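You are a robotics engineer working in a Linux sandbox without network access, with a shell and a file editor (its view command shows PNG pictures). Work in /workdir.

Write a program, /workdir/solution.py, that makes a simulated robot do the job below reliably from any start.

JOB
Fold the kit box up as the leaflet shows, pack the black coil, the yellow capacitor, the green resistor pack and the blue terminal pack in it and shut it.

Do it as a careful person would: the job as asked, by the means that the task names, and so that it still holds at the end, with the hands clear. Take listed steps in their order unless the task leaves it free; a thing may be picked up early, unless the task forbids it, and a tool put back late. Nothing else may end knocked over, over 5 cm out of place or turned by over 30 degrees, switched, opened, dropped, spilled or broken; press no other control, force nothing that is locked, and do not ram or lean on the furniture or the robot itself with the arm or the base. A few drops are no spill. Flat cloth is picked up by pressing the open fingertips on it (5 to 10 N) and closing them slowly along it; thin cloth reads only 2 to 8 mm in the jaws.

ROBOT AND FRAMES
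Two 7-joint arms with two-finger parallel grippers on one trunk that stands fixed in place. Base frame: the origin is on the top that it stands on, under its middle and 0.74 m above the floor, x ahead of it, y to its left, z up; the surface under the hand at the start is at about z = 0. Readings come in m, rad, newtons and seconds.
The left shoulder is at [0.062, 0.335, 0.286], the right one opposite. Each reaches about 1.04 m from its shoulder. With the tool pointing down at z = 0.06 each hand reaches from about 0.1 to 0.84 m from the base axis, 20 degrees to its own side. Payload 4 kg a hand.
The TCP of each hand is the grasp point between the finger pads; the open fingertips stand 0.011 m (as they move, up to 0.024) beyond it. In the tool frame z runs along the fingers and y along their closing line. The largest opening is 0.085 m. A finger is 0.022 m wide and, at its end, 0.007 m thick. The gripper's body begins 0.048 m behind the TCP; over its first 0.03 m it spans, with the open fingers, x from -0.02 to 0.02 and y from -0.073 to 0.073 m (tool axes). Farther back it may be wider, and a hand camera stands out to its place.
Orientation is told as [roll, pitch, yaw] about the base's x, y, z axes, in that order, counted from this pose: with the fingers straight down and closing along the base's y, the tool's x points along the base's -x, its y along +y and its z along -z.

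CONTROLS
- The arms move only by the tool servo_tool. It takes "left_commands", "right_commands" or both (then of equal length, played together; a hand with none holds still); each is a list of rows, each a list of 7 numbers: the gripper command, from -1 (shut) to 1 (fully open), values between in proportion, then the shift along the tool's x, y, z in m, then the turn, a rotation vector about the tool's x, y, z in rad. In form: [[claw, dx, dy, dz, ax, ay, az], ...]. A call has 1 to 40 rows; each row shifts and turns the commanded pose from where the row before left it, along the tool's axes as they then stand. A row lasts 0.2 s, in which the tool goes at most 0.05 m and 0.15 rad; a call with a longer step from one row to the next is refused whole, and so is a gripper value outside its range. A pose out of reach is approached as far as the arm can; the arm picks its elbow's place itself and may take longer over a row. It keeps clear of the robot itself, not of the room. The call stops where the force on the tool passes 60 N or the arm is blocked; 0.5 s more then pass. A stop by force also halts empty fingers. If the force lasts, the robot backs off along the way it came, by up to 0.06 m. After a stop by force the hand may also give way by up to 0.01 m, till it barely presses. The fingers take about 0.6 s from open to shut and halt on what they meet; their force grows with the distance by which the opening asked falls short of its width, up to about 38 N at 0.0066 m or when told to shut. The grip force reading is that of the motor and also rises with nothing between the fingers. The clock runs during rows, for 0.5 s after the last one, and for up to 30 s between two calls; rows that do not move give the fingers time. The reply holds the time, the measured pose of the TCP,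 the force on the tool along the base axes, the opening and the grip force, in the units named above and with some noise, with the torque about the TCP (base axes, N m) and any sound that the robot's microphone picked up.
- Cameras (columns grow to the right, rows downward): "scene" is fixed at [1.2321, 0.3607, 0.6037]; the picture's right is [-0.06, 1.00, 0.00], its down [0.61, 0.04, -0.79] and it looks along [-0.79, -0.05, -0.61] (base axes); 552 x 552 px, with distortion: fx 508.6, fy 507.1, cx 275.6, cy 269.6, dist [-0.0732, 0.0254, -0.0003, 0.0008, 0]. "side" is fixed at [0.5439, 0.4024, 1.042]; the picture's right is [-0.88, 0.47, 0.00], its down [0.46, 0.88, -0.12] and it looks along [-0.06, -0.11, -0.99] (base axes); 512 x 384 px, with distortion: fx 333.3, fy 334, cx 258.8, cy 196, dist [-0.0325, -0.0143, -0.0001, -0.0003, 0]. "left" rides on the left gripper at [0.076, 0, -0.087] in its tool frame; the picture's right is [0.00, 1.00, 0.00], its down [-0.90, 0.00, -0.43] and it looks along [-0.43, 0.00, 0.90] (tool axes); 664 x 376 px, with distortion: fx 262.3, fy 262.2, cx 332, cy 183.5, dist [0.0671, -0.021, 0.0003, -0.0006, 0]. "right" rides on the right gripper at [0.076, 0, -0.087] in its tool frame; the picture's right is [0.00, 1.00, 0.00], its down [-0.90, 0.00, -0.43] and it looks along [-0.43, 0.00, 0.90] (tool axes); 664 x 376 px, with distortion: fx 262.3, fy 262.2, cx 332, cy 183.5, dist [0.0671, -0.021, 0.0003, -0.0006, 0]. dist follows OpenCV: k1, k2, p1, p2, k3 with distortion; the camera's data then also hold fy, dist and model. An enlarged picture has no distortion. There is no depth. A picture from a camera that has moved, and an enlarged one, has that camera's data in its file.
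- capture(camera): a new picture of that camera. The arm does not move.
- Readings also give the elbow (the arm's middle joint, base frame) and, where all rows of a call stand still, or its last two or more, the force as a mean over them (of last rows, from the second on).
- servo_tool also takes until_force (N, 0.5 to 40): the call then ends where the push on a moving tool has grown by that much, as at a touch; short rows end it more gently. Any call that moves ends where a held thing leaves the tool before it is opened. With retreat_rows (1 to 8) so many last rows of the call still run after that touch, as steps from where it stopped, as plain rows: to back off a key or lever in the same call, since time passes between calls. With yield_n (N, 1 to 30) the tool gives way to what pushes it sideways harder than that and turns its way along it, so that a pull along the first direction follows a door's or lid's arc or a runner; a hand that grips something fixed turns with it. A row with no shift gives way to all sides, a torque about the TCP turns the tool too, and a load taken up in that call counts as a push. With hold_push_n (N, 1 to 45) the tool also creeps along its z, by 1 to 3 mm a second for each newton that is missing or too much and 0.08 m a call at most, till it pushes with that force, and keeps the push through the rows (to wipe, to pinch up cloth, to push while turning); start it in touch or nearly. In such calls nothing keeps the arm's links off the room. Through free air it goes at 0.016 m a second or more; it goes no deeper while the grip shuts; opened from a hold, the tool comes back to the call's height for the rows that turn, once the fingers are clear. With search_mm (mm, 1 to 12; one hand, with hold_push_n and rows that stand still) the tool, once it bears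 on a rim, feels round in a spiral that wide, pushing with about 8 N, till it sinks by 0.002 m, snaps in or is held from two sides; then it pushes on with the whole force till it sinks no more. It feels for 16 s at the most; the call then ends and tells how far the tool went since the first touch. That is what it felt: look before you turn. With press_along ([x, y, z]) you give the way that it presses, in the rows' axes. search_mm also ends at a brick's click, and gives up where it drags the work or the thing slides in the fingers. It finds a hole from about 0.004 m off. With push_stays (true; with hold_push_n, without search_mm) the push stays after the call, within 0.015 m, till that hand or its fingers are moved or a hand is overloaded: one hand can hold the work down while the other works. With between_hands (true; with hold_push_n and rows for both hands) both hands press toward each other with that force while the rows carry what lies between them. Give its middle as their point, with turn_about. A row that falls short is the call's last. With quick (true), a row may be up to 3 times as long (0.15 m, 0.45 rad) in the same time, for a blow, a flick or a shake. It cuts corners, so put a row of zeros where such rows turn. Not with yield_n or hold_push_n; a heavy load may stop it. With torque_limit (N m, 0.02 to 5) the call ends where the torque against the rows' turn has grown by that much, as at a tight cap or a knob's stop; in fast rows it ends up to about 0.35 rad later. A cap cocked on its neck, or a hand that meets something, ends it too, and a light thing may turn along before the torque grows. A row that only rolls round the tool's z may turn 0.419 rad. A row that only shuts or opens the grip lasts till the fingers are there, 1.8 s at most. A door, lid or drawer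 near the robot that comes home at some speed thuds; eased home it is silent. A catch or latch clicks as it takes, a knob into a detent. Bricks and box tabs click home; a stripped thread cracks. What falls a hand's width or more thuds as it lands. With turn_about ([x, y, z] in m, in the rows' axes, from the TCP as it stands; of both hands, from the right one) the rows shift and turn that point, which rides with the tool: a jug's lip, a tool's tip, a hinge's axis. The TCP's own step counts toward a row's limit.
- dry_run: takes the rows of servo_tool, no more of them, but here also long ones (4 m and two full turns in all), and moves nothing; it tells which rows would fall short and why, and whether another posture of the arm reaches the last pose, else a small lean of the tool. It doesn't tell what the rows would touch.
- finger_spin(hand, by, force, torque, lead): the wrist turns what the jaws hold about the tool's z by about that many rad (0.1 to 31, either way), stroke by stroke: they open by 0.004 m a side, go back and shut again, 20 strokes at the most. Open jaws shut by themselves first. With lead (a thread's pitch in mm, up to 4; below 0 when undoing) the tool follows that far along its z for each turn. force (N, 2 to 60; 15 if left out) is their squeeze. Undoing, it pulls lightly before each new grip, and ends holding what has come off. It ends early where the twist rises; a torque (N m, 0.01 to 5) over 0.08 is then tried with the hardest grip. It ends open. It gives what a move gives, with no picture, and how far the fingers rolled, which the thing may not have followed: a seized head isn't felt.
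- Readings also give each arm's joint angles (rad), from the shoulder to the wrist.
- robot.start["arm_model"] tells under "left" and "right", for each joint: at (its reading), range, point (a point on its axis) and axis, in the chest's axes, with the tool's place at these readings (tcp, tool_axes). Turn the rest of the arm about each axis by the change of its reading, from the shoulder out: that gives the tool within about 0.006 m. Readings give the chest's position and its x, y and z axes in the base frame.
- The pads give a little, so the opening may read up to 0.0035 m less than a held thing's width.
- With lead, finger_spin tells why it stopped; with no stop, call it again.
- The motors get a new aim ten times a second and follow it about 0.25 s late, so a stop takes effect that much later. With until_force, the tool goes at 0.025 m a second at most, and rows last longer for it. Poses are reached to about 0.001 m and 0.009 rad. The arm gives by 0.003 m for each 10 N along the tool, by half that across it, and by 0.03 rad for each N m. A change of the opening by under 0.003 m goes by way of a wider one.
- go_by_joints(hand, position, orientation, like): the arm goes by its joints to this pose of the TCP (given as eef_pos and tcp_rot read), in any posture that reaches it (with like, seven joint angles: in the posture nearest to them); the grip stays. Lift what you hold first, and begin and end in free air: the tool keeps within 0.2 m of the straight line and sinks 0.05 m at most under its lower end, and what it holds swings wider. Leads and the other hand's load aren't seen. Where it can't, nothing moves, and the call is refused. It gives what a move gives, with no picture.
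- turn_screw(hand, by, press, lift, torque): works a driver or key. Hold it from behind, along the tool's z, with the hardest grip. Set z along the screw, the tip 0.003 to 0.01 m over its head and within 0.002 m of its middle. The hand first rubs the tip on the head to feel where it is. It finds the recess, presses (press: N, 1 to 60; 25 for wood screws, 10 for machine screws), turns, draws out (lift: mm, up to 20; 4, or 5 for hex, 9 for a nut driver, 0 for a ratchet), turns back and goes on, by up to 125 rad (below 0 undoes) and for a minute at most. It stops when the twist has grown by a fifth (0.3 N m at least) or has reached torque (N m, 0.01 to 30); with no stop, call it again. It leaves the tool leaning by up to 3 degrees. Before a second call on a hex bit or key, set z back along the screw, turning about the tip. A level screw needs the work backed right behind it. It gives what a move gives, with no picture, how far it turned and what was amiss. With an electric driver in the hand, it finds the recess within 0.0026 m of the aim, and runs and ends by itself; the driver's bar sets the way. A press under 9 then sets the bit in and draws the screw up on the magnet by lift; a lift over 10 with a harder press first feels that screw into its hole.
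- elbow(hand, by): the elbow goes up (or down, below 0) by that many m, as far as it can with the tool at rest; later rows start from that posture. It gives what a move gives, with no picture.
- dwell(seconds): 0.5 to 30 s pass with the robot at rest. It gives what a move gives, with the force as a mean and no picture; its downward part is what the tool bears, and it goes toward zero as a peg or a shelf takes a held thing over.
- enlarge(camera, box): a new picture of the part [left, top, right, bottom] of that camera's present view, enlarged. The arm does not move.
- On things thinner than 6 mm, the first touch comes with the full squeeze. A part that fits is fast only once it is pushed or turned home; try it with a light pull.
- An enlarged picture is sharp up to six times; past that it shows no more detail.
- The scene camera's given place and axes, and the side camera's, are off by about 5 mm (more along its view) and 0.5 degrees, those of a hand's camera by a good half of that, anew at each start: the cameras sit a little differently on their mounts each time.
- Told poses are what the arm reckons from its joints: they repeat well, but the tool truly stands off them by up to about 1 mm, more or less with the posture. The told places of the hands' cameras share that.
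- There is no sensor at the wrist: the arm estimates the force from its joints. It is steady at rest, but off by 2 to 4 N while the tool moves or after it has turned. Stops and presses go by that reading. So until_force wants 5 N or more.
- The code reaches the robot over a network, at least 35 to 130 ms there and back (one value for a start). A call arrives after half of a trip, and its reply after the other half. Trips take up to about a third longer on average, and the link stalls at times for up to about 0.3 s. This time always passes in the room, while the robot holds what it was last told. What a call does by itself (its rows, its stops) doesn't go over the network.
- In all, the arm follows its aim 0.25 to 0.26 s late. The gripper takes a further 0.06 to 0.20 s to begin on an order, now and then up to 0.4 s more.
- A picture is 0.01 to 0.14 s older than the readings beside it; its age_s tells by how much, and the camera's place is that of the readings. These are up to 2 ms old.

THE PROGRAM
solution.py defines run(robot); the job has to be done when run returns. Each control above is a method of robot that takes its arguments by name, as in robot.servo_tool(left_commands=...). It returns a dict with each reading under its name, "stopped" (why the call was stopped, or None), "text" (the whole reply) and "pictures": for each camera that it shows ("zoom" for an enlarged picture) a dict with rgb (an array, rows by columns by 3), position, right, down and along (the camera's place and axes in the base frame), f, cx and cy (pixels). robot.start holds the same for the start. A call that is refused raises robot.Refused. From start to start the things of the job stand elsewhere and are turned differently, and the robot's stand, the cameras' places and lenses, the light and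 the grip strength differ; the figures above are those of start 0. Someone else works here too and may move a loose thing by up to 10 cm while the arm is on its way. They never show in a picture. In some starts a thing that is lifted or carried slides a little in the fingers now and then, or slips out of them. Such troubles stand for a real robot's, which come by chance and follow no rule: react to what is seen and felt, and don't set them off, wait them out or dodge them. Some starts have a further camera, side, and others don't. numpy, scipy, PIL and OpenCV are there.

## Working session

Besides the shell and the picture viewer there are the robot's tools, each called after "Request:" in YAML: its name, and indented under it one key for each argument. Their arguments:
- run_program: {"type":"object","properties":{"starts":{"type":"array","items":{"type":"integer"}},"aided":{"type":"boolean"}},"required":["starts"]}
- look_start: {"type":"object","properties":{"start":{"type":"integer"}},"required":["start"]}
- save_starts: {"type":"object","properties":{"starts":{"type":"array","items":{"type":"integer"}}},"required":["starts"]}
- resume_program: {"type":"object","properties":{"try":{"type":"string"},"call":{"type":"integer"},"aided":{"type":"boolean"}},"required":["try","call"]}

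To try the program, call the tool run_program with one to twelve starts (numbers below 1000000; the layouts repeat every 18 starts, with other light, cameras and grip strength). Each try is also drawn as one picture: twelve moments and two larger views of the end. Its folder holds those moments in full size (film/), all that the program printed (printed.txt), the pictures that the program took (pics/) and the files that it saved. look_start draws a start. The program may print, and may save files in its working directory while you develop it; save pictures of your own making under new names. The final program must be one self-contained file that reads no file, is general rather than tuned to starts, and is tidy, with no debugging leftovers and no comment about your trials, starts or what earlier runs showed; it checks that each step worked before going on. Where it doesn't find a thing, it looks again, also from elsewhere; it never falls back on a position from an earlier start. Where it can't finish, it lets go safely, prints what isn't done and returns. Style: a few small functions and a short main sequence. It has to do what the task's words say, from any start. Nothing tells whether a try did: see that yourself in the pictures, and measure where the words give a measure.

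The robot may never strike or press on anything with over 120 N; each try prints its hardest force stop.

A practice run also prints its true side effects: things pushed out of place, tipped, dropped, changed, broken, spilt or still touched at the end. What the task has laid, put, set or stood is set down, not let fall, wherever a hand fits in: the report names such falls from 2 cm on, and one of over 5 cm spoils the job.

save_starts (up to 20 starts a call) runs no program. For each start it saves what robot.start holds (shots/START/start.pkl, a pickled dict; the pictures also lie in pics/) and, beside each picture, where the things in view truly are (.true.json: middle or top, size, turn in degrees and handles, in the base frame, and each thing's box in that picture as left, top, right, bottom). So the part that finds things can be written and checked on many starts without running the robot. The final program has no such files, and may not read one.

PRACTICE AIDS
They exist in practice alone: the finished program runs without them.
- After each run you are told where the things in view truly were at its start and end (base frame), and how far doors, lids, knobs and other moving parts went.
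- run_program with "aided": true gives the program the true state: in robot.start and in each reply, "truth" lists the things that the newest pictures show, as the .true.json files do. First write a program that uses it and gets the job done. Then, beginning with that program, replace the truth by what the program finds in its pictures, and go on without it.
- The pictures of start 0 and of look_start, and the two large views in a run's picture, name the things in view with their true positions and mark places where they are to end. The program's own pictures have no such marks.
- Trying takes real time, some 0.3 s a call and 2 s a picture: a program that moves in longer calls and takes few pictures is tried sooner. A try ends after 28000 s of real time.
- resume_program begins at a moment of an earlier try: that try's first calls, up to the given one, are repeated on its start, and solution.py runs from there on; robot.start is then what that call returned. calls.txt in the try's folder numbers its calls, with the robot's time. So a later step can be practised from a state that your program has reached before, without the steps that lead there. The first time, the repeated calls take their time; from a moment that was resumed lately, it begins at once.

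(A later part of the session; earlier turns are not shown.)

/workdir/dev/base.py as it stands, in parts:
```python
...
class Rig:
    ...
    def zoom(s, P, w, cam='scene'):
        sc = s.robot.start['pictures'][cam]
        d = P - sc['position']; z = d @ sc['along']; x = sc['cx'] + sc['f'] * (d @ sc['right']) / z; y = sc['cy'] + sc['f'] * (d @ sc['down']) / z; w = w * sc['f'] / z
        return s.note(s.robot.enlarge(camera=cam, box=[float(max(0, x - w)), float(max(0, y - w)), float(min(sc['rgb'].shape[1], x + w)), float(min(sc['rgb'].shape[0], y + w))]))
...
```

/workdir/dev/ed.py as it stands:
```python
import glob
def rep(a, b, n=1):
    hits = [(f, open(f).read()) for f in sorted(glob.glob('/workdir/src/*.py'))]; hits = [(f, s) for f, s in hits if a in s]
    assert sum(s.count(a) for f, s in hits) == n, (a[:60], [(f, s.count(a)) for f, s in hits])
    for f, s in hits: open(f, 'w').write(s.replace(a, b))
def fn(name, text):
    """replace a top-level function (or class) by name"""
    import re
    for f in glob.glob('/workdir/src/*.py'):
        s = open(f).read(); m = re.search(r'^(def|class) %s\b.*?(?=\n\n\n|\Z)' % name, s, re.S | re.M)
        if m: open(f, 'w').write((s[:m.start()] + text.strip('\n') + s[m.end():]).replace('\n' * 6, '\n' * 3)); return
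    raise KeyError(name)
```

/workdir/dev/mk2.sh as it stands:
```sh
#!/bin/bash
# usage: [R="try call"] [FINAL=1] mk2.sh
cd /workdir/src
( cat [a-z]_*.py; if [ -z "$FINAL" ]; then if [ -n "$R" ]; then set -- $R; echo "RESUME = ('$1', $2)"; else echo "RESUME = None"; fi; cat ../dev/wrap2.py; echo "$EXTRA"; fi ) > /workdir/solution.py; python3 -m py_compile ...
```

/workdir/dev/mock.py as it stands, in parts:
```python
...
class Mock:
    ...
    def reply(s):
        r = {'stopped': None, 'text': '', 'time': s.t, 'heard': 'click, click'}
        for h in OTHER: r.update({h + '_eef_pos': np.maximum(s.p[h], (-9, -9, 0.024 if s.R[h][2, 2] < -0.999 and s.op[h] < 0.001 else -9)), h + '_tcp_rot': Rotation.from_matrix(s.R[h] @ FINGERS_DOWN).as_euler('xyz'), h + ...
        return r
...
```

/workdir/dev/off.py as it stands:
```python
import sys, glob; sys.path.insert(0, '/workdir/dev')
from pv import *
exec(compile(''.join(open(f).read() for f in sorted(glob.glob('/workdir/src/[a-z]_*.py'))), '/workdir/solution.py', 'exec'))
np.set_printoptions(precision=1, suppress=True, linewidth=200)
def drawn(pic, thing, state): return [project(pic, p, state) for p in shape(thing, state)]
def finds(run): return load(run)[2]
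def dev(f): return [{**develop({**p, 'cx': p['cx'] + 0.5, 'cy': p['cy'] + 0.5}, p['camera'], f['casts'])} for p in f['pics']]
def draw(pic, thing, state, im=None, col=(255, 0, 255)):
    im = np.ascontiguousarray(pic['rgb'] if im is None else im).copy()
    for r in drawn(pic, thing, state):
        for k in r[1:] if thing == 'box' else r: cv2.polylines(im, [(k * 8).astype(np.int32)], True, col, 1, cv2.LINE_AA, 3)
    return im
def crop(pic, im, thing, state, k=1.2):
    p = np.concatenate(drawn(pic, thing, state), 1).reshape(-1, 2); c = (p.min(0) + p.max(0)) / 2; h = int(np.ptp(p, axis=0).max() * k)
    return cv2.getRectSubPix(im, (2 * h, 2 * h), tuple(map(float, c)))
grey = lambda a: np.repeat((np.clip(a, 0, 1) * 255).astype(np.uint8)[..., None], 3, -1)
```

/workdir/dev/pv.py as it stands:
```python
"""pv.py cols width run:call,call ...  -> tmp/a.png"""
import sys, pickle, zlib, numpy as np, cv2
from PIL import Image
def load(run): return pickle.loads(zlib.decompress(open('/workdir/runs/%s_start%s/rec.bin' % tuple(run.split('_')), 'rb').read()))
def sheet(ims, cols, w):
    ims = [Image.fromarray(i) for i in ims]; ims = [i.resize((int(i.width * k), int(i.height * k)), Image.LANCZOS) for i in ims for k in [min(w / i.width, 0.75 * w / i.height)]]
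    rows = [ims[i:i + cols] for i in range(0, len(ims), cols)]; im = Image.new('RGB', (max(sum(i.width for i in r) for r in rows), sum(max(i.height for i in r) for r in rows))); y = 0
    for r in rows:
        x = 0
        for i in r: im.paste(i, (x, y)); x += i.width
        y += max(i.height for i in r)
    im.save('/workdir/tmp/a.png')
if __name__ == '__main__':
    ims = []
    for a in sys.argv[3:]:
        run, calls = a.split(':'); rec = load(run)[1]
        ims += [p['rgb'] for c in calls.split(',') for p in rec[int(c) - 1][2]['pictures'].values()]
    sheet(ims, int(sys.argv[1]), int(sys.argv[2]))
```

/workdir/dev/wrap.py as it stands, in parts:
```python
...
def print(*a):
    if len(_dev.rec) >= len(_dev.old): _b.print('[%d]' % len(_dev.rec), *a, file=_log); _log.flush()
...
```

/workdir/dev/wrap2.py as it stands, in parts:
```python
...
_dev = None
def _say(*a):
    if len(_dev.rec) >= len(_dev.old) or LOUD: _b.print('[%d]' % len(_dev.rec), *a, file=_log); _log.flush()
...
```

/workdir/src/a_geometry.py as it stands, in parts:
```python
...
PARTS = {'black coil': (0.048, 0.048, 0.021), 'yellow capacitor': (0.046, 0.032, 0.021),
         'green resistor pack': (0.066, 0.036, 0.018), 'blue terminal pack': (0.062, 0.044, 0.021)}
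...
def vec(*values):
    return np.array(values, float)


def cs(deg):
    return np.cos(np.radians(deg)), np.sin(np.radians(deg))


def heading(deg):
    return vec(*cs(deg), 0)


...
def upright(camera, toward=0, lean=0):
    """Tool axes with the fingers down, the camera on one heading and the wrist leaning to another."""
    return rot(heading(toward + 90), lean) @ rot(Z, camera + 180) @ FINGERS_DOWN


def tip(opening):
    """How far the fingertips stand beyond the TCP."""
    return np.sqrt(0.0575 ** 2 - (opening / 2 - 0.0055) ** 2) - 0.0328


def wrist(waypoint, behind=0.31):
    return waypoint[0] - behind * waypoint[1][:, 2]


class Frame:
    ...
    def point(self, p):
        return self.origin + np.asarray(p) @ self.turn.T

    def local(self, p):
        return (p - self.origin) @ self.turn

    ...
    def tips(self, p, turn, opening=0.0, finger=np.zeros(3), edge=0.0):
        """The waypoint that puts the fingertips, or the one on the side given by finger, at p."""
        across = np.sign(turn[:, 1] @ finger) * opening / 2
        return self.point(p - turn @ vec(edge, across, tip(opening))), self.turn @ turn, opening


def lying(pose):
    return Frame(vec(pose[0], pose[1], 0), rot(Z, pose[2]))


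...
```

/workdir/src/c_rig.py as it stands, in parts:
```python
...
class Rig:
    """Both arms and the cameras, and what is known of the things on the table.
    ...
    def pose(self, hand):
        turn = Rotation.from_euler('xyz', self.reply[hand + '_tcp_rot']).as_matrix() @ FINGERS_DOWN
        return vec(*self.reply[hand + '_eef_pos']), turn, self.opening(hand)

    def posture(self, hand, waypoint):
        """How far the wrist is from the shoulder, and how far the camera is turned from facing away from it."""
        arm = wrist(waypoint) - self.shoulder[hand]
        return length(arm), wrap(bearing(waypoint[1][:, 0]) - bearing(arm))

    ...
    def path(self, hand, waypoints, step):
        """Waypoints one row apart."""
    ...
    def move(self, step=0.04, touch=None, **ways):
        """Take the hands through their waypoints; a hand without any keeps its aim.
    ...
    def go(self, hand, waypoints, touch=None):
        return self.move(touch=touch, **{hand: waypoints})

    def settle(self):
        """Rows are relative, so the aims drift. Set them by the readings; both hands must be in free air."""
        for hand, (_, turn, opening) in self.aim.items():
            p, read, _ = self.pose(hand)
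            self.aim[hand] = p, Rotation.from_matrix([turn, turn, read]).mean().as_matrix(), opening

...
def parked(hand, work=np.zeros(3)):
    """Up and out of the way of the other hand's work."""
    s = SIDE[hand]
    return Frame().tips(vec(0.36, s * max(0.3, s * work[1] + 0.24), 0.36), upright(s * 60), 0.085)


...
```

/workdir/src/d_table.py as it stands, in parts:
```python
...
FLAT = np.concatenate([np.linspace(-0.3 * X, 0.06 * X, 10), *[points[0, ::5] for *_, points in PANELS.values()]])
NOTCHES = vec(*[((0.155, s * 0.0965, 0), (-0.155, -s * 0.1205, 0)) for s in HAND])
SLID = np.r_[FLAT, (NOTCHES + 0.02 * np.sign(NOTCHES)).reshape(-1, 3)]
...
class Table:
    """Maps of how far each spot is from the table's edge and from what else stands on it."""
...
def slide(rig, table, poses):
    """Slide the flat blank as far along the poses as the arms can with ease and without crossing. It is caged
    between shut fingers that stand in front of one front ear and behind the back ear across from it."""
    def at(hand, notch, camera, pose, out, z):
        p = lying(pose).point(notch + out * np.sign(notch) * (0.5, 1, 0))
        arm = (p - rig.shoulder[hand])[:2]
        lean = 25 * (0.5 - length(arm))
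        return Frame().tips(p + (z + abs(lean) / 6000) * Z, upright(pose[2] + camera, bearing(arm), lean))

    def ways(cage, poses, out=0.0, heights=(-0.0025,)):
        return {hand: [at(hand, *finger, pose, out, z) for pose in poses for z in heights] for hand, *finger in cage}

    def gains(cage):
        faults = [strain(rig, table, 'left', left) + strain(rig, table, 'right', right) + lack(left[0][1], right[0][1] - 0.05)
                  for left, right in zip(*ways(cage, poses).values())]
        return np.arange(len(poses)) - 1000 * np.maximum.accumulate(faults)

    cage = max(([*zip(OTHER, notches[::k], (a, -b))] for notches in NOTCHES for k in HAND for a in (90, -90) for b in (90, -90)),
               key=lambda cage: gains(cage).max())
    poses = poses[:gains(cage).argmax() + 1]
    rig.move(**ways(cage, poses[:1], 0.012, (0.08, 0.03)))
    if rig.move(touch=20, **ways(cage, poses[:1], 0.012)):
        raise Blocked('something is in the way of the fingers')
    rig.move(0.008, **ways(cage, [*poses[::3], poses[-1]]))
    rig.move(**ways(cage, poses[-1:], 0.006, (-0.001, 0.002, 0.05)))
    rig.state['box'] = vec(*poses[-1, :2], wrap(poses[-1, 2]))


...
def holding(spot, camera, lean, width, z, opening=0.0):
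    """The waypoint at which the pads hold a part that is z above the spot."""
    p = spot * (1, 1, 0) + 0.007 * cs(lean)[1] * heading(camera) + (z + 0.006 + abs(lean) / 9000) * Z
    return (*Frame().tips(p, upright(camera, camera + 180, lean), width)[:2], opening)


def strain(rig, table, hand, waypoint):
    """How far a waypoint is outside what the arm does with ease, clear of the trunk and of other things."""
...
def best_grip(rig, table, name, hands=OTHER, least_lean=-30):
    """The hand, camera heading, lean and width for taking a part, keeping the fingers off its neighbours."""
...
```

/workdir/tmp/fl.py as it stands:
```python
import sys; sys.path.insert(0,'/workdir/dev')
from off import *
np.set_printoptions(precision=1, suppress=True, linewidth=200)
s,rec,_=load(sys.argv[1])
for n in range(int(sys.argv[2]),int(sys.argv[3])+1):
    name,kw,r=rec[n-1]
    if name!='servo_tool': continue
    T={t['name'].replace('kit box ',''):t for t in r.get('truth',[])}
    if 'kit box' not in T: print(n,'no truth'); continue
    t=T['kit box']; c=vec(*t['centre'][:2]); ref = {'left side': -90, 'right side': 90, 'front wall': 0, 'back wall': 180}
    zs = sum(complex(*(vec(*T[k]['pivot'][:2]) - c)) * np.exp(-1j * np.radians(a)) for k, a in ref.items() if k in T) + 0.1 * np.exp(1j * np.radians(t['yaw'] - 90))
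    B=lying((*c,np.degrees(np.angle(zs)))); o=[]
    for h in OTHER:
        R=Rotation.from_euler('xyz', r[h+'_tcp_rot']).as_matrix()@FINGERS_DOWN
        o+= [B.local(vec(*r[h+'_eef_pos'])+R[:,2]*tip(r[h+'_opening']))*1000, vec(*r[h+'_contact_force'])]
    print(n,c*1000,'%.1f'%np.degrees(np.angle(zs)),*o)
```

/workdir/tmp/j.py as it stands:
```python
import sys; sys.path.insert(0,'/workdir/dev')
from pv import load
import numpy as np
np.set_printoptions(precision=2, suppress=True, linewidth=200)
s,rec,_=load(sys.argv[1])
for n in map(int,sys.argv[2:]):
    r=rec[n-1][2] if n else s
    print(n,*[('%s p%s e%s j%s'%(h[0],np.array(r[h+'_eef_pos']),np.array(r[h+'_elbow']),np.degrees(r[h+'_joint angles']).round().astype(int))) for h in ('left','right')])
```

```bash
cd /workdir && python3 tmp/fl.py 052_208 44 76 | grep -v -E " (49|5[01]|199|20[01]|29|3[01])\.[0-9 ]\]";  python3 tmp/fl.py 052_86 41 59 2>&1| grep -v -E " (49|5[01]|199|20[01]|29|3[01])\.[0-9 ]\]"
```

```text
45 [361. 111.] -162.1 [-159.7 -131.2   -0.5] [-2.9 -0.8  6.4] [162.5 109.2  -0.2] [ 0.1 -1.4  7. ]
46 [401.  72.] -90.3 [-103.7 -126.4    2.4] [ 1.2  5.7 12.1] [115.2 125.8   2.3] [-3.  -0.4  6.7]
47 [423.  60.] -71.2 [ -85.6 -130.2    2.3] [ 0.8  4.1 10.7] [ 12.1 235.    0.5] [-0.3 -1.3  1.4]
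55 [419.  60.] -69.7 [-160.  -133.4    0.2] [-0.2  1.4  7.3] [162.5 107.4  -0.3] [ 0.2 -0.4  5.3]
56 [474. 104.] -47.2 [-159.8 -118.    -0. ] [-3.4  2.2  7.3] [117.2 138.1   3.1] [-1.6 -1.9  9.7]
64 [478. 105.] -46.9 [-158.9  131.6   -0.3] [-1.1 -1.7  5.9] [ 163.1 -110.2   -0.6] [-2.1 -1.1  4.8]
65 [445. 172.] -6.8 [-160.8  100.9    2.2] [ 6.4 -0.5 10.9] [ 158.9 -102.    -0.1] [ 0.7 -1.5  3.3]
42 [225. 102.] -93.9 [-161.1  133.    -0.2] [-1.   1.3  6.6] [ 162.9 -107.     0.1] [-1.6 -0.2  8.9]
43 [242.  32.] -59.1 [-131.8  100.1    2.1] [ 5.6 -0.9 10.8] [241.1 -46.9   1.1] [-6.  -2.8 10.7]
44 [242.  32.] -59.1 [-132.   100.     2.1] [ 5.5 -0.6 10.5] [235.5  16.8   0.6] [-4.5 -5.3 11.5]
52 [242.  37.] -58.4 [-160.   133.1    0.4] [-0.9  0.8  7.3] [ 163.  -107.5    1. ] [-0.1 -0.1 11.3]
53 [302.  13.] -37.1 [-146.2  120.2    1.9] [1.7 0.3 9.9] [167.  -93.4   0.5] [-2.  -6.6 10.4]Traceback (most recent call last):
  File "/workdir/tmp/fl.py", line 6, in <module>
    name,kw,r=rec[n-1]
              ~~~^^^^^
IndexError: list index out of range
```

```bash
cd /workdir && cat > tmp/x1.py <<'E'
def probe(rig, table):
    rig.move(right=[parked('right')])
    for name, p, d, cam, lean in (('side back', (-0.08, 0.138), -90, 0, 0), ('side narrow', (-0.08, -0.138), 90, -90, 0), ('inner back', (0.1985, 0.01), 180, -90, 0),
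                            ('fear narrow', (0.146, 0.105), 180, 0, 0), ('fear back', (0.146, -0.105), 180, -90, 0), ('bear back', (-0.146, -0.125), 0, -90, 0), ('corner45', (0.1535, 0.0915), -135, 45, 0),
                            ('fear back lean', (0.146, -0.105), 180, -90, 10), ('side back lean', (-0.08, 0.138), -90, 0, 10)):
        B = lying(_dev.T['box'][:3]); half = 0.011 if (cam - d) % 180 == 0 else 0.007
        at = lambda k, z: B.tips(vec(*p, z + half * cs(lean)[1]) + (k - half) * heading(d), upright(cam, d + 180, lean))
        rig.go('left', [at(-0.003, z) for z in (0.1, 0.1, 0.03)]); rig.settle(); rig.go('left', [at(-0.003, z) for z in (0.01, 0.002, -0.002)]); o = []
        for k in (0.002, 0.006, 0.012, 0.025):
            rig.move(0.008, left=[at(k, -0.002)])
            q = lying(_dev.T['box'][:3]).local(Frame(*rig.pose('left')[:2]).point(tip(0) * Z)) - vec(*p, 0)
            o.append('in %.1f z %.1f F %.0f,%.0f' % ((q @ heading(d) + half) * 1000, q[2] * 1000, vec(*rig.reply['left_contact_force']) @ B.turn @ heading(d), rig.reply['left_contact_force'][2]))
        _say('PROBE', name, ' | '.join(o))
        rig.go('left', [at(0.022, z) for z in (0, 0.1)])
STEPS = {'x': (probe,)}
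E
EXTRA="$(cat tmp/x1.py)" dev/mk2.sh
```

```text
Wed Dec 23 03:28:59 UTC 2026
```

Request:
run_program:
  starts: [49]
  aided: true

```text
start 49: the program ran to its end; ended at 119 s after 75 calls; force stops 0; side effects: none; picture: runs/053_start49/film.png
truly, at the start (base frame, m): kit box middle [0.428, 0.177, 0.002], turned 86.0 degrees; black coil middle [0.666, 0.323, 0.011], turned -84.0 degrees; kit box inside top [0.426, 0.177, 0.003], turned 86.0 degrees; yellow capacitor middle [0.771, 0.206, 0.011], turned -178.0 degrees; green resistor pack middle [0.731, 0.107, 0.009], turned -41.0 degrees; blue terminal pack middle [0.886, 0.166, 0.011], turned 166.0 degrees; leaflet middle [0.405, -0.159, 0.133], turned 173.0 degrees; kit box left side middle [0.419, 0.065, 0.002], turned to 0.0 degrees (shut 90.0, open 0.0); kit box left back ear middle [0.303, 0.074, 0.002], turned to 0.0 degrees (shut 90.0, open 0.0); kit box right front ear middle [0.554, 0.28, 0.002], turned to -0.0 degrees (shut 90.0, open 0.0); kit box right side middle [0.437, 0.289, 0.002], turned to 0.0 degrees (shut 90.0, open 0.0); kit box left front ear middle [0.536, 0.056, 0.002], turned to -0.0 degrees (shut 90.0, open 0.0); kit box back wall middle [0.311, 0.186, 0.002], turned to -0.0 degrees (shut 90.0, open 0.0); kit box left lid wing middle [0.188, 0.093, 0.002], turned to 0.0 degrees (shut 90.0, open 0.0); kit box right back ear middle [0.32, 0.298, 0.002], turned to 0.0 degrees (shut 90.0, open 0.0); kit box front wall middle [0.545, 0.168, 0.002], turned to -0.0 degrees (shut 90.0, open 0.0)
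truly, at the end (base frame, m): kit box middle [0.342, 0.181, 0.002], turned 88.0 degrees; black coil middle [0.666, 0.323, 0.011], turned -84.0 degrees; kit box inside top [0.34, 0.181, 0.003], turned 88.0 degrees; yellow capacitor middle [0.771, 0.206, 0.011], turned -178.0 degrees; green resistor pack middle [0.731, 0.107, 0.009], turned -41.0 degrees; blue terminal pack middle [0.886, 0.166, 0.011], turned 166.0 degrees; kit box right back ear middle [0.229, 0.296, 0.002], turned to 0.0 degrees (shut 90.0, open 0.0); kit box right side middle [0.345, 0.293, 0.002], turned to 0.0 degrees (shut 90.0, open 0.0); kit box back wall middle [0.225, 0.184, 0.002], turned to 0.0 degrees (shut 90.0, open 0.0); kit box right lid wing middle [0.113, 0.29, 0.002], turned to 0.0 degrees (shut 90.0, open 0.0); kit box right front ear middle [0.463, 0.289, 0.002], turned to 0.0 degrees (shut 90.0, open 0.0); kit box lid middle [0.113, 0.188, 0.002], turned to 0.0 degrees (shut 90.0, open 0.0); kit box front wall middle [0.459, 0.177, 0.002], turned to 0.0 degrees (shut 90.0, open 0.0); kit box left back ear middle [0.222, 0.072, 0.002], turned to 0.0 degrees (shut 90.0, open 0.0); kit box wall top middle [0.488, 0.176, 0.002], turned to 0.0 degrees (shut 90.0, open 0.0); kit box left side middle [0.338, 0.069, 0.002], turned to 0.1 degrees (shut 90.0, open 0.0)
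truly, parts that move: kit box left side turns from 90 (shut) to 0 (open) degrees: 0 at the start, -0.1 to 0.1 on the way, 0.1 at the end; kit box left back ear turns from 90 (shut) to 0 (open) degrees: 0 at the start, 0 to 0 on the way, 0 at the end; kit box right front ear turns from 90 (shut) to 0 (open) degrees: -0 at the start, -0 to -0 on the way, 0 at the end; kit box right side turns from 90 (shut) to 0 (open) degrees: 0 at the start, 0 to 0 on the way, 0 at the end; kit box left front ear turns from 90 (shut) to 0 (open) degrees: -0 at the start, -0.1 to -0 on the way, -0 at the end; kit box back wall turns from 90 (shut) to 0 (open) degrees: -0 at the start, -0 to -0 on the way, 0 at the end; kit box left lid wing turns from 90 (shut) to 0 (open) degrees: 0 at the start, 0 to 0 on the way, 0 at the end; kit box right back ear turns from 90 (shut) to 0 (open) degrees: 0 at the start, 0 to 0 on the way, 0 at the end
Stopped: the left hand cannot reach. Not done: x.
```

```bash
cd /workdir && grep PROBE runs/053_start49/log.txt
```

```text
[23] PROBE side back in 1.4 z -0.6 F -3,4 | in 1.6 z -0.7 F -3,3 | in 1.9 z -0.4 F -5,4 | in 1.8 z -0.5 F -3,4
[30] PROBE side narrow in 0.3 z -0.6 F -0,3 | in 0.5 z -0.7 F -1,3 | in 0.4 z -0.6 F -2,3 | in 0.7 z -0.5 F -4,4
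[37] PROBE inner back in 0.9 z -0.7 F 1,2 | in 1.2 z -0.5 F 1,3 | in 1.1 z -0.6 F 0,4 | in 1.2 z -0.8 F 1,4
[44] PROBE fear narrow in -1.4 z -0.6 F 1,2 | in -1.9 z -0.8 F 2,2 | in -2.3 z -0.7 F 2,4 | in -2.6 z -0.6 F 1,1
[51] PROBE fear back in -1.1 z -0.7 F 2,3 | in -1.5 z -0.7 F 1,2 | in -1.0 z -0.8 F 0,2 | in -1.7 z -0.7 F 2,2
[58] PROBE bear back in -0.2 z -0.5 F -6,5 | in 0.3 z -0.7 F -7,5 | in 0.4 z -0.7 F -7,5 | in -0.3 z -0.5 F -8,5
[65] PROBE corner45 in 0.5 z -0.6 F 0,4 | in 2.0 z -0.6 F -0,4 | in 3.2 z -0.6 F -2,4 | in 3.2 z -0.8 F -2,4
[72] PROBE fear back lean in -0.7 z 0.0 F 1,3 | in 0.2 z 0.8 F 1,3 | in 1.6 z 1.0 F -0,4 | in 3.3 z 1.5 F -0,5
```

```bash
cd /workdir/src && PYTHONPATH=../dev python3 - <<'E'
from ed import *
rep("heights=(-0.0025,))","heights=(-0.002,))")
rep("rig.move(0.008, **ways(cage, [*poses[::3], poses[-1]]))","rig.move(**ways(cage, [poses[0], *ndimage.zoom(poses, (3, 1), order=1, mode='nearest')]))")
rep("((0.155, s * 0.0965, 0), (-0.155, -s * 0.1205, 0))","((0.157, s * 0.097, 0), (-0.155, -s * 0.122, 0))")
E
cd .. && EXTRA="STEPS = {'room': (make_room,)}" dev/mk2.sh
```

```text
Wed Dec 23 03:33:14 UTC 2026
```

Request:
run_program:
  starts: [208]
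  aided: true

```text
start 208: the program ran to its end; ended at 130 s after 63 calls; force stops 0; side effects: none; picture: runs/054_start208/film.png
truly, at the start (base frame, m): kit box middle [0.361, 0.112, 0.002], turned -72.0 degrees; black coil middle [0.572, 0.338, 0.011], turned 161.0 degrees; kit box inside top [0.362, 0.112, 0.003], turned -72.0 degrees; yellow capacitor middle [0.795, 0.232, 0.011], turned -164.0 degrees; green resistor pack middle [0.812, 0.023, 0.009], turned 164.0 degrees; blue terminal pack middle [0.712, 0.323, 0.011], turned 0.0 degrees; leaflet middle [0.419, -0.223, 0.133], turned 173.0 degrees; kit box left back ear middle [0.437, 0.254, 0.002], turned to 0.0 degrees (shut 90.0, open 0.0); kit box right side middle [0.395, 0.005, 0.002], turned to 0.0 degrees (shut 90.0, open 0.0); kit box left lid wing middle [0.55, 0.281, 0.002], turned to 0.0 degrees (shut 90.0, open 0.0); kit box right front ear middle [0.284, -0.031, 0.002], turned to -0.0 degrees (shut 90.0, open 0.0); kit box right back ear middle [0.506, 0.042, 0.002], turned to 0.0 degrees (shut 90.0, open 0.0); kit box left side middle [0.326, 0.218, 0.002], turned to 0.0 degrees (shut 90.0, open 0.0); kit box front wall middle [0.249, 0.075, 0.002], turned to -0.0 degrees (shut 90.0, open 0.0); kit box wall top middle [0.222, 0.066, 0.002], turned to -0.0 degrees (shut 90.0, open 0.0); kit box inner wall middle [0.195, 0.058, 0.002], turned to 0.0 degrees (shut 90.0, open 0.0)
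truly, at the end (base frame, m): kit box middle [0.443, 0.165, 0.002], turned 84.0 degrees; black coil middle [0.826, 0.331, 0.011], turned 164.0 degrees; kit box inside top [0.441, 0.165, 0.003], turned 84.0 degrees; yellow capacitor middle [0.795, 0.232, 0.011], turned -164.0 degrees; green resistor pack middle [0.812, 0.023, 0.009], turned 164.0 degrees; blue terminal pack middle [0.796, 0.134, 0.011], turned 0.0 degrees; kit box right side middle [0.454, 0.276, 0.002], turned to 0.0 degrees (shut 90.0, open 0.0); kit box left side middle [0.431, 0.053, 0.002], turned to 0.0 degrees (shut 90.0, open 0.0); kit box right back ear middle [0.338, 0.288, 0.002], turned to 0.0 degrees (shut 90.0, open 0.0); kit box left front ear middle [0.548, 0.041, 0.002], turned to 0.2 degrees (shut 90.0, open 0.0); kit box left back ear middle [0.315, 0.065, 0.002], turned to 0.0 degrees (shut 90.0, open 0.0); kit box right front ear middle [0.571, 0.264, 0.002], turned to 0.1 degrees (shut 90.0, open 0.0); kit box back wall middle [0.326, 0.177, 0.002], turned to -0.0 degrees (shut 90.0, open 0.0); kit box front wall middle [0.559, 0.153, 0.002], turned to -0.0 degrees (shut 90.0, open 0.0); kit box wall top middle [0.588, 0.15, 0.002], turned to 0.0 degrees (shut 90.0, open 0.0); kit box inner wall middle [0.616, 0.147, 0.002], turned to 0.0 degrees (shut 90.0, open 0.0)
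truly, parts that move: kit box left back ear turns from 90 (shut) to 0 (open) degrees: 0 at the start, -0.4 to 0 on the way, 0 at the end; kit box right side turns from 90 (shut) to 0 (open) degrees: 0 at the start, -0.1 to 0 on the way, 0 at the end; kit box left lid wing turns from 90 (shut) to 0 (open) degrees: 0 at the start, 0 to 0.1 on the way, 0.1 at the end; kit box right front ear turns from 90 (shut) to 0 (open) degrees: -0 at the start, -0 to 0.1 on the way, 0.1 at the end; kit box right back ear turns from 90 (shut) to 0 (open) degrees: 0 at the start, 0 to 0 on the way, 0 at the end; kit box left side turns from 90 (shut) to 0 (open) degrees: 0 at the start, -0.2 to 0 on the way, 0 at the end; kit box front wall turns from 90 (shut) to 0 (open) degrees: -0 at the start, -0 to -0 on the way, -0 at the end; kit box wall top turns from 90 (shut) to 0 (open) degrees: -0 at the start, -0 to -0 on the way, 0 at the end
```

```bash
cd /workdir && python3 tmp/fl.py 054_208 44 76 2>/dev/null| grep -v -E " (49|5[01]|199|20[01]|29|3[01])\.[0-9 ]\]"; dev/mk2.sh
```

```text
45 [361. 111.] -162.1 [-159.9 -131.6   -0.1] [1.4 1.3 2. ] [165.4 109.8   0. ] [-0.9 -2.5  2.5]
46 [423.  76.] -78.0 [-144.3 -133.1    2.5] [ 2.9  5.5 13.5] [101.3 159.5   0.1] [-1.2 -4.7  2.5]
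47 [454.  59.] -52.1 [-139.7 -135.5    1.9] [ 1.   4.9 11.1] [ 65.7 185.8   0.6] [-0.8 -4.   3.3]
55 [450.  57.] -51.4 [-157.9  133.3   -0.1] [-0.1  1.2  3.7] [ 164.3 -111.7   -0.5] [0.  0.9 6.9]
56 [455. 126.] -22.5 [-161.5  119.1    0.1] [0.1 0.7 4.1] [154.9 -93.3  -0.1] [-2.  -1.8  8.7]
57 [446. 161.] -5.8 [-163.3  116.4    1.9] [ 2.7  1.8 11. ] [154.4 -93.8  -0.1] [ 0.1 -3.3  6.4]
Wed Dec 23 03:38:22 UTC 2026
```

Request:
run_program:
  starts: [86]
  aided: true

```text
start 86: the program ran to its end; ended at 797 s after 457 calls; force stops 0; side effects: none; picture: runs/055_start86/film.png
truly, at the start (base frame, m): kit box middle [0.225, 0.102, 0.002], turned -4.0 degrees; black coil middle [0.195, -0.278, 0.011], turned 140.0 degrees; kit box inside top [0.225, 0.104, 0.003], turned -4.0 degrees; yellow capacitor middle [0.032, -0.225, 0.011], turned -174.0 degrees; green resistor pack middle [0.287, -0.277, 0.009], turned -53.0 degrees; blue terminal pack middle [0.049, -0.144, 0.011], turned -24.0 degrees; kit box right front ear middle [0.329, -0.023, 0.002], turned to -0.0 degrees (shut 90.0, open 0.0); kit box right side middle [0.337, 0.094, 0.002], turned to 0.0 degrees (shut 90.0, open 0.0); kit box wall top middle [0.215, -0.044, 0.002], turned to -0.0 degrees (shut 90.0, open 0.0); kit box front wall middle [0.217, -0.015, 0.002], turned to -0.0 degrees (shut 90.0, open 0.0); kit box inner wall middle [0.213, -0.072, 0.002], turned to 0.0 degrees (shut 90.0, open 0.0); kit box right back ear middle [0.344, 0.211, 0.002], turned to 0.0 degrees (shut 90.0, open 0.0); kit box left front ear middle [0.105, -0.008, 0.002], turned to -0.0 degrees (shut 90.0, open 0.0); kit box back wall middle [0.233, 0.219, 0.002], turned to -0.0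 degrees (shut 90.0, open 0.0); kit box left side middle [0.113, 0.109, 0.002], turned to 0.0 degrees (shut 90.0, open 0.0)
truly, at the end (base frame, m): kit box middle [0.312, 0.02, 0.002], turned 55.0 degrees; black coil middle [0.303, 0.076, 0.014], turned 39.0 degrees; kit box inside top [0.31, 0.021, 0.003], turned 55.0 degrees; yellow capacitor middle [0.032, -0.225, 0.011], turned -174.0 degrees; green resistor pack middle [0.331, -0.406, 0.009], turned -59.0 degrees; blue terminal pack middle [0.049, -0.144, 0.011], turned -24.0 degrees; kit box wall top middle [0.385, -0.03, 0.053], turned to 82.9 degrees (shut 90.0, open 0.0); kit box inner wall middle [0.382, -0.028, 0.028], turned to 96.2 degrees (shut 90.0, open 0.0); kit box right side middle [0.361, 0.092, 0.027], turned to 88.9 degrees (shut 90.0, open 0.0); kit box left side middle [0.262, -0.052, 0.027], turned to 88.9 degrees (shut 90.0, open 0.0); kit box front wall middle [0.387, -0.032, 0.027], turned to 89.5 degrees (shut 90.0, open 0.0); kit box right front ear middle [0.417, 0.017, 0.028], turned to 89.6 degrees (shut 90.0, open 0.0); kit box left front ear middle [0.352, -0.078, 0.028], turned to 89.6 degrees (shut 90.0, open 0.0); kit box right back ear middle [0.27, 0.12, 0.028], turned to 84.2 degrees (shut 90.0, open 0.0); kit box left back ear middle [0.204, 0.023, 0.028], turned to 86.0 degrees (shut 90.0, open 0.0); kit box back wall middle [0.218, 0.084, 0.015], turned to 30.7 degrees (shut 90.0, open 0.0)
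truly, parts that move: kit box right front ear turns from 90 (shut) to 0 (open) degrees: -0 at the start, -12 to 114.1 on the way, 89.6 at the end; kit box right side turns from 90 (shut) to 0 (open) degrees: 0 at the start, -0.1 to 91 on the way, 88.9 at the end; kit box wall top turns from 90 (shut) to 0 (open) degrees: -0 at the start, -0 to 96.9 on the way, 82.9 at the end; kit box front wall turns from 90 (shut) to 0 (open) degrees: -0 at the start, -0 to 91.2 on the way, 89.5 at the end; kit box inner wall turns from 90 (shut) to 0 (open) degrees: 0 at the start, 0 to 108.1 on the way, 96.2 at the end; kit box right back ear turns from 90 (shut) to 0 (open) degrees: 0 at the start, -12 to 90.1 on the way, 84.2 at the end; kit box left front ear turns from 90 (shut) to 0 (open) degrees: -0 at the start, -16.4 to 107.8 on the way, 89.6 at the end; kit box back wall turns from 90 (shut) to 0 (open) degrees: -0 at the start, -6.3 to 30.7 on the way, 30.7 at the end
put_aside was broken off: the green resistor pack slipped out
pack was broken off: the left hand cannot reach
pack was broken off: the left hand cannot reach
pack was broken off: the left hand cannot reach
pack was broken off: the left hand cannot reach
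pack was broken off: the left hand cannot reach
pack was broken off: the left hand cannot reach
pack was broken off: the left hand cannot reach
pack was broken off: the left hand cannot reach
pack was broken off: the left hand cannot reach
pack was broken off: the left hand cannot reach
pack was broken off: the left hand cannot reach
pack was broken off: the left hand cannot reach
pack was broken off: the left hand cannot reach
pack was broken off: the left hand cannot reach
Stopped: these parts are not in the box: yellow capacitor, green resistor pack, blue terminal pack. Not done: pack the parts, shut the box.
```

```bash
cd /workdir && grep -E "slide:2[34]" runs/055_start86/log.txt | cut -c1-120; grep -nE "STOP|LOST|reach|REFUSED|leafl|click|HELD" runs/055_start86/log.txt | grep -v -E "see (yello|blue|black)" | cut -c1-210 | head -14; sed -n '/set_tray_down/,$p' runs/055_start86/log.txt | cut -c1-200 | head -64
```

```text
[63] 131s slide:23 L0 F2,4,10 R0 F-3,1,4 | box(281,25,2 y-81 t0)
[64] 139s slide:23 L0 F8,-2,12 R0 F-0,-4,3 | box(308,10,2 y-36 t0)
[65] 140s slide:24 L0 F0,-2,-2 R0 F1,-2,-1 | box(306,17,2 y-36 t0)
14:[14] look_round REFUSED it found no way there; nothing moved
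127:[140] 293s wall:2 L0 F-2,1,4 R11 F3,-6,-3 HELD heard:click, click | box(314,24,7 y-38 t4) inner=99 top=82 back=-3
184:[205] 430s take:5 L54 F-3,2,-0 R85 F-0,1,0 left hand out of reach, :row 19 (row 19: the arm would meet the robot's body; short by 0.018 m and 0.14 rad) | leafl(-236,8,133 y85 t0)
198:[223] 461s take:5 L54 F-1,2,0 R85 F-0,1,-1 left hand out of reach, :row 19 (row 19: the arm would meet the robot's body; short by 0.018 m and 0.14 rad) | 
212:[241] 487s take:5 L54 F-2,-0,-1 R85 F1,1,-0 left hand out of reach, :row 19 (row 19: the arm would meet the robot's body; short by 0.018 m and 0.14 rad) | 
226:[259] 513s take:5 L54 F-1,2,0 R85 F0,-1,0 left hand out of reach, :row 19 (row 19: the arm would meet the robot's body; short by 0.018 m and 0.14 rad) | 
240:[277] 539s take:5 L54 F-1,2,1 R85 F1,-0,0 left hand out of reach, :row 19 (row 19: the arm would meet the robot's body; short by 0.018 m and 0.14 rad) | 
254:[295] 565s take:5 L54 F-2,2,1 R85 F0,2,1 left hand out of reach, :row 19 (row 19: the arm would meet the robot's body; short by 0.018 m and 0.14 rad) | 
268:[313] 591s take:5 L54 F-2,2,1 R85 F1,1,1 left hand out of reach, :row 19 (row 19: the arm would meet the robot's body; short by 0.018 m and 0.14 rad) | 
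282:[331] 617s take:5 L54 F-3,2,-1 R85 F-0,2,1 left hand out of reach, :row 19 (row 19: the arm would meet the robot's body; short by 0.018 m and 0.14 rad) | 
296:[349] 643s take:5 L54 F-2,3,-1 R85 F0,-0,1 left hand out of reach, :row 19 (row 19: the arm would meet the robot's body; short by 0.018 m and 0.14 rad) | 
310:[367] 669s take:5 L54 F-2,2,0 R85 F-1,2,1 left hand out of reach, :row 19 (row 19: the arm would meet the robot's body; short by 0.018 m and 0.14 rad) | 
324:[385] 695s take:5 L54 F-2,3,0 R85 F1,0,1 left hand out of reach, :row 19 (row 19: the arm would meet the robot's body; short by 0.018 m and 0.14 rad) | 
338:[403] 722s take:5 L54 F-1,3,0 R85 F0,-0,1 left hand out of reach, :row 19 (row 19: the arm would meet the robot's body; short by 0.018 m and 0.14 rad) | 
[168] 363s set_tray_down:2 L0 F1,-1,2 R40 F3,-7,-4 | box(312,20,2 y-35 t0) inner=96 back=31
[169] 367s hover:9 L85 F-0,0,1 R85 F2,-4,-2 | 
[172]    see box [86 83 92] err 1.0 -0.4 0.3 lw 53/50 lfe 86/90 rfe 86/90 
[173] 376s take:5 L85 F-1,-2,2 R70 F2,-8,-5 | 
[175]    see black [84 19] err 2.0 4.7 0.0 
[176] 380s take:15 L85 F-0,-1,2 R48 F3,-7,-4 | 
[177] 382s carry:13 L85 F-0,-1,2 R48 F2,-6,-6 | black(329,-255,42 y135 t0)
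[178] 383s set_down:2 L85 F-0,0,0 R48 F0,-0,-0 | black(329,-256,11 y135 t0)
[179] 386s set_down:3 L85 F-0,0,0 R56 F-0,-0,-0 | 
[180] 388s rise:3 L85 F-1,1,0 R71 F0,0,1 | 
[181] 395s hover:9 L85 F1,-0,-2 R85 F-2,3,4 | 
[184]    see box [86 85 92] err 1.0 -0.1 0.3 lw 53/50 lfe 87/90 rfe 86/90 
[185] 399s not_packed:2 L85 F2,2,-1 R85 F-2,4,4 | 
[187]    see black [84 0] err 1.3 4.7 -0.0 
[187]    see yello [30 13; 38 54] err 2.4 0.5 -0.6 
[187]    see green [83 0] err 2.3 4.5 -0.5 
[187]    see blue [38 38; 76 81] err 0.6 0.3 -0.3 
[188] 403s take:5 L85 F0,0,-4 R70 F-2,6,4 | 
[190]    see black [82 69] err 0.2 3.4 -0.0 
[191] 407s take:15 L85 F-0,0,-3 R48 F-2,6,5 | 
[192] 411s carry:13 L85 F1,1,-3 R48 F-1,4,1 | black(303,77,84 y40 t1)
[194]    see box [85 57] err 2.1 0.1 0.6 front 92/90 lw 53/50 lfe 85/90 rfe 87/90 
[195] 415s set_down:2 L85 F-0,-0,0 R48 F-1,-0,2 | black(303,76,14 y40 t0)
[196] 417s set_down:3 L85 F-0,-1,-0 R56 F-0,-1,-0 | 
[197] 419s rise:3 L85 F-0,-1,-1 R71 F-1,1,0 | 
[198] 421s hover:9 L85 F0,-0,0 R85 F1,-0,0 | 
[201]    see box [88 84 93] err 1.2 -0.1 0.4 lw 53/50 ls 92/89 lfe 86/90 rfe 86/90 
[202] 425s not_packed:2 L85 F-2,0,2 R85 F0,1,1 | 
[204]    see black [51 87] err -1.2 0.8 -0.0 
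[204]    see yello [33 59] err 3.5 0.8 -0.5 
[204]    see green [83 0] err 2.5 4.4 -0.4 
[204]    see blue [75 83] err 1.2 0.5 0.5 
[205] 430s take:5 L54 F-3,2,-0 R85 F-0,1,0 left hand out of reach, :row 19 (row 19: the arm would meet the robot's body; short by 0.018 m and 0.14 rad) | leafl(-236,8,133 y85 t0)
[206] 432s rise:3 L69 F-3,1,0 R85 F0,1,0 | 
[207] 434s rise:3 L84 F-3,1,0 R85 F0,0,1 | 
[208] 438s look_round:5 L84 F2,-2,-1 R85 F1,1,-0 | 
[209] 445s look_round:5 L84 F1,-1,-1 R85 F-0,1,1 | 
[212] 450s look_round:7 L84 F0,0,0 R85 F1,0,-0 | 
[215]    see box [74 58 89 85 69] err 2.0 -0.6 0.2 lw 53/50 ls 92/89 lfe 86/90 rfe 86/90 
[216] 452s hover:9 L84 F-0,-1,2 R85 F2,-1,-1 | 
[219]    see box [87 85 92] err 1.4 -0.4 0.3 lw 53/50 ls 92/89 lfe 87/90 rfe 86/90 
[220] 456s not_packed:2 L84 F1,1,2 R85 F-1,0,-1 | 
[222]    see black [50 87] err -1.5 0.8 -0.0 
[222]    see yello [44 43; 36 52] err 3.2 0.9 -0.5 
[222]    see green [81 0] err 2.4 4.4 -0.4 
[222]    see blue [76 81] err 0.9 0.6 0.2 
[223] 461s take:5 L54 F-1,2,0 R85 F-0,1,-1 left hand out of reach, :row 19 (row 19: the arm would meet the robot's body; short by 0.018 m and 0.14 rad) | 
[224] 463s rise:3 L69 F-1,2,1 R85 F-0,1,-1 | 
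[225] 464s rise:3 L84 F-2,2,1 R85 F-0,1,-1 | 
[226] 469s look_round:5 L84 F-0,0,-1 R85 F0,1,-1 | 
[227] 472s look_round:5 L84 F-2,-1,1 R85 F-1,1,1 | 
[230] 476s look_round:7 L84 F0,-2,1 R85 F1,0,1 | 
[233]    see box [74 51 90 85 73] err 2.0 -0.4 0.2 lw 53/50 ls 92/89 lfe 87/90 rfe 86/90 
[234] 478s hover:9 L84 F-1,1,2 R85 F2,-2,-1 | 
[237]    see box [86 84 93] err 1.4 -0.5 0.2 lw 53/50 lfe 86/90 rfe 86/90 
[238] 482s not_packed:2 L84 F0,2,2 R85 F1,0,1 | 
[240]    see black [48 86] err -1.8 0.7 -0.0 
[240]    see yello [36 52; 36 47] err 2.7 0.4 0.0 
[240]    see green [83 0] err 2.4 4.4 -0.4 
[240]    see blue [78 79] err 0.8 0.6 -0.5 
[241] 487s take:5 L54 F-2,-0,-1 R85 F1,1,-0 left hand out of reach, :row 19 (row 19: the arm would meet the robot's body; short by 0.018 m and 0.14 rad) | 
[242] 489s rise:3 L69 F-1,0,-0 R85 F1,1,-0 | 
[243] 490s rise:3 L84 F-2,0,-0 R85 F2,1,-0 | 
[244] 495s look_round:5 L84 F2,-3,0 R85 F1,1,-1 | 
```

```bash
cd /workdir && python3 tmp/j.py 055_86 202 205; python3 tmp/j.py 049_86 54 57 58; cat > tmp/bg.py <<'E'
import sys; sys.path.insert(0,'/workdir/dev')
from off import *
import off, types
np.set_printoptions(precision=3, suppress=True, linewidth=200)
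run=sys.argv[1]; F=finds(run); s,rec,_=load(run)
f=[f for f in F if f['thing']=='blue terminal pack'][0]
rig=Rig(types.SimpleNamespace(start=s)); rig.state={**f['now']}
t=Table(rig,dev(f)); rig.state=[f for f in F if f['n']<=int(sys.argv[2])][-1]['now']
for n in PARTS:
    g=best_grip(rig,t,n); w=holding(rig.state[n],*g[1:],0); print(n,rig.state[n],g,'strain %.3f'%strain(rig,t,g[0],w),'wrist',wrist(w),vec(*rig.posture(g[0],w)))
E
python3 tmp/bg.py 055_86 204; python3 - <<'E'
import sys; sys.path.insert(0,'/workdir/dev')
from off import *
s,rec,_=load('055_86'); print(rec[204][2]['text'][:900])
E
sed -n 14,50p runs/055_start86/log.txt | cut -c1-150
```

```text
202 l p[0.31 0.02 0.21] e[0.28 0.31 0.64] j[  8  32 -64 102  32  67 -48] r p[ 0.36 -0.3   0.37] e[ 0.05 -0.27  0.7 ] j[117   7 123  98  -6  86 -54]
205 l p[ 0.06 -0.21  0.16] e[0.38 0.08 0.4 ] j[ 39  75 -91  81  51  73  49] r p[ 0.36 -0.46  0.37] e[ 0.08 -0.33  0.71] j[108  -1 135  94   1  85 -33]
54 l p[0.36 0.3  0.37] e[0.05 0.34 0.71] j[ 16  -2  10  97   0  85 -66] r p[ 0.05 -0.14  0.1 ] e[ 0.18 -0.2   0.67] j[ 49  25 -44 136  16  40 -40]
57 l p[0.36 0.3  0.37] e[0.05 0.34 0.71] j[ 16  -2  10  97   0  85 -66] r p[ 0.05 -0.14  0.03] e[ 0.18 -0.11  0.62] j[ 64  37 -29 140  28  23 -51]
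58 l p[0.36 0.3  0.37] e[0.05 0.34 0.71] j[ 16  -2  10  97   0  85 -66] r p[ 0.33 -0.6   0.06] e[ 0.22 -0.51  0.63] j[-46  35 -19 120  47  36  50]
black coil [ 0.302  0.077 41.059] ('left', np.float64(281.0592012344718), 0, 0.048) strain 0.000 wrist [0.302 0.077 0.338] [  0.355 -31.736]
yellow capacitor [ 0.036 -0.224  5.506] ('left', np.float64(185.50564389117864), 25, 0.032) strain 0.005 wrist [ 0.173 -0.211  0.311] [  0.557 -95.859]
green resistor pack [  0.333  -0.402 120.579] ('right', np.float64(300.57911698882083), 0, 0.036) strain 0.000 wrist [ 0.333 -0.402  0.339] [  0.288 -45.846]
blue terminal pack [  0.05   -0.144 156.519] ('left', np.float64(156.51907346425946), 25, 0.044) strain 0.000 wrist [ 0.176 -0.198  0.31 ] [   0.545 -125.448]
time: 430.0
left_eef_pos: [0.0576, -0.2097, 0.1622]
left_tcp_rot: [0.04, 0.551, 0.241]
left_contact_force: [-2.7, 2.1, -0.3]
left_ft_torque: [-0.18, -0.41, 0.0]
left_opening: 0.0545
left_gripper_force: 0.1
left_joint angles: [0.681, 1.309, -1.592, 1.422, 0.885, 1.276, 0.85]
left_elbow: [0.382, 0.0842, 0.4008]
left hand out of reach, approached as far as the arm can: row 19 (row 19: the arm would meet the robot's body; short by 0.018 m and 0.14 rad)
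right_eef_pos: [0.3607, -0.4634, 0.3718]
right_tcp_rot: [-0.004, 0.004, 2.096]
right_contact_force: [-0.1, 0.6, 0.2]
right_ft_torque: [-0.09, -0.03, 0.07]
right_opening: 0.0847
right_gripper_force: 0.0
right_joint angles: [1.887, -0.019, 2.353, 1.637, 0.014, 1.485, -0.579]
right_elbow: [0.077, -0.3282, 0.7069]
left joints allow a turn about the tool's z of: [2.443, -0.524]
right joints allow a turn about the tool's z of: [2.443, -3.665]
chest 
[14] look_round REFUSED it found no way there; nothing moved
[15] 30s look_round:5 L85 F2,1,-1 R85 F-2,6,3 | 
[16] 38s look_round:5 L85 F2,-1,1 R85 F-2,8,5 | 
[19] 43s look_round:7 L85 F2,-0,-2 R85 F-1,5,2 | 
[23] 49s hover:9 L85 F-0,-2,1 R85 F-1,5,4 | 
[26]    see box [93 88 84] err 0.7 -0.8 0.3  
[27]    see black [0; 33] err 4.4 4.1 0.0 LOST
[27]    see yello [17; 31] err 5.1 1.3 11.0 LOST
[27]    see green [83] err 2.4 2.4 0.3 
[27]    see blue [0; 0] err 1.4 0.1 -0.3 LOST
[28] 57s take:5 L85 F1,-0,-1 R58 F0,3,2 | 
[30]    see green [29 85] err -1.3 -0.1 0.3 
[31] 65s take:15 L85 F2,-1,-0 R24 F-1,5,8 | green(301,-279,9 y-54 t0)
[32] 67s carry:13 L85 F2,-1,0 R0 F-0,3,2 | 
[33] 69s rise:3 L85 F2,-0,-0 R60 F-1,2,2 | 
[34] 71s rise:3 L85 F2,-0,-1 R75 F-0,3,2 | 
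[35] 76s look_round:5 L85 F1,-2,-2 R75 F-1,3,1 | 
[36] 82s look_round:5 L85 F2,-2,-3 R75 F-1,6,4 | 
[39] 87s look_round:7 L85 F1,-0,-1 R85 F-1,6,4 | 
[42]    see box [91 88 87 88 96] err 0.5 -1.2 0.3  
[43] 89s hover:9 L85 F2,-0,0 R85 F-2,6,4 | 
[46]    see box [91 89 87] err 0.5 -0.8 0.2  
[47]    see black [0; 31] err 4.4 4.1 0.0 LOST
[47]    see yello [29; 26] err 5.1 1.3 11.0 LOST
[47]    see green [0; 83] err 1.9 2.6 0.4 
[47]    see blue [0; 0] err 1.4 0.1 -0.3 LOST
[48] 97s take:5 L85 F0,-0,-2 R58 F-1,4,1 | 
[50]    see green [31 85] err -1.6 0.6 0.2 
[51] 101s take:15 L85 F0,-0,-2 R36 F-1,4,2 | 
[52] 103s carry:13 L85 F-0,-1,-1 R36 F-0,4,1 | green(331,-406,41 y-59 t0)
[53] 105s set_down:2 L85 F-0,-0,0 R36 F-0,-1,0 | green(331,-406,9 y-59 t0)
[54] 107s set_down:3 L85 F0,-0,0 R44 F-0,-0,0 | 
[55] 109s rise:3 L85 F0,-0,1 R60 F0,-0,1 | 
[56] 116s hover:9 L85 F2,0,-1 R85 F-2,-1,4 | 
[59]    see box [92 88 86] err 0.6 -0.7 0.2  
[60]    see black [0; 0] err 4.4 4.1 0.0 LOST
[60]    see yello [25; 38] err 4.4 6.0 52.6 
```

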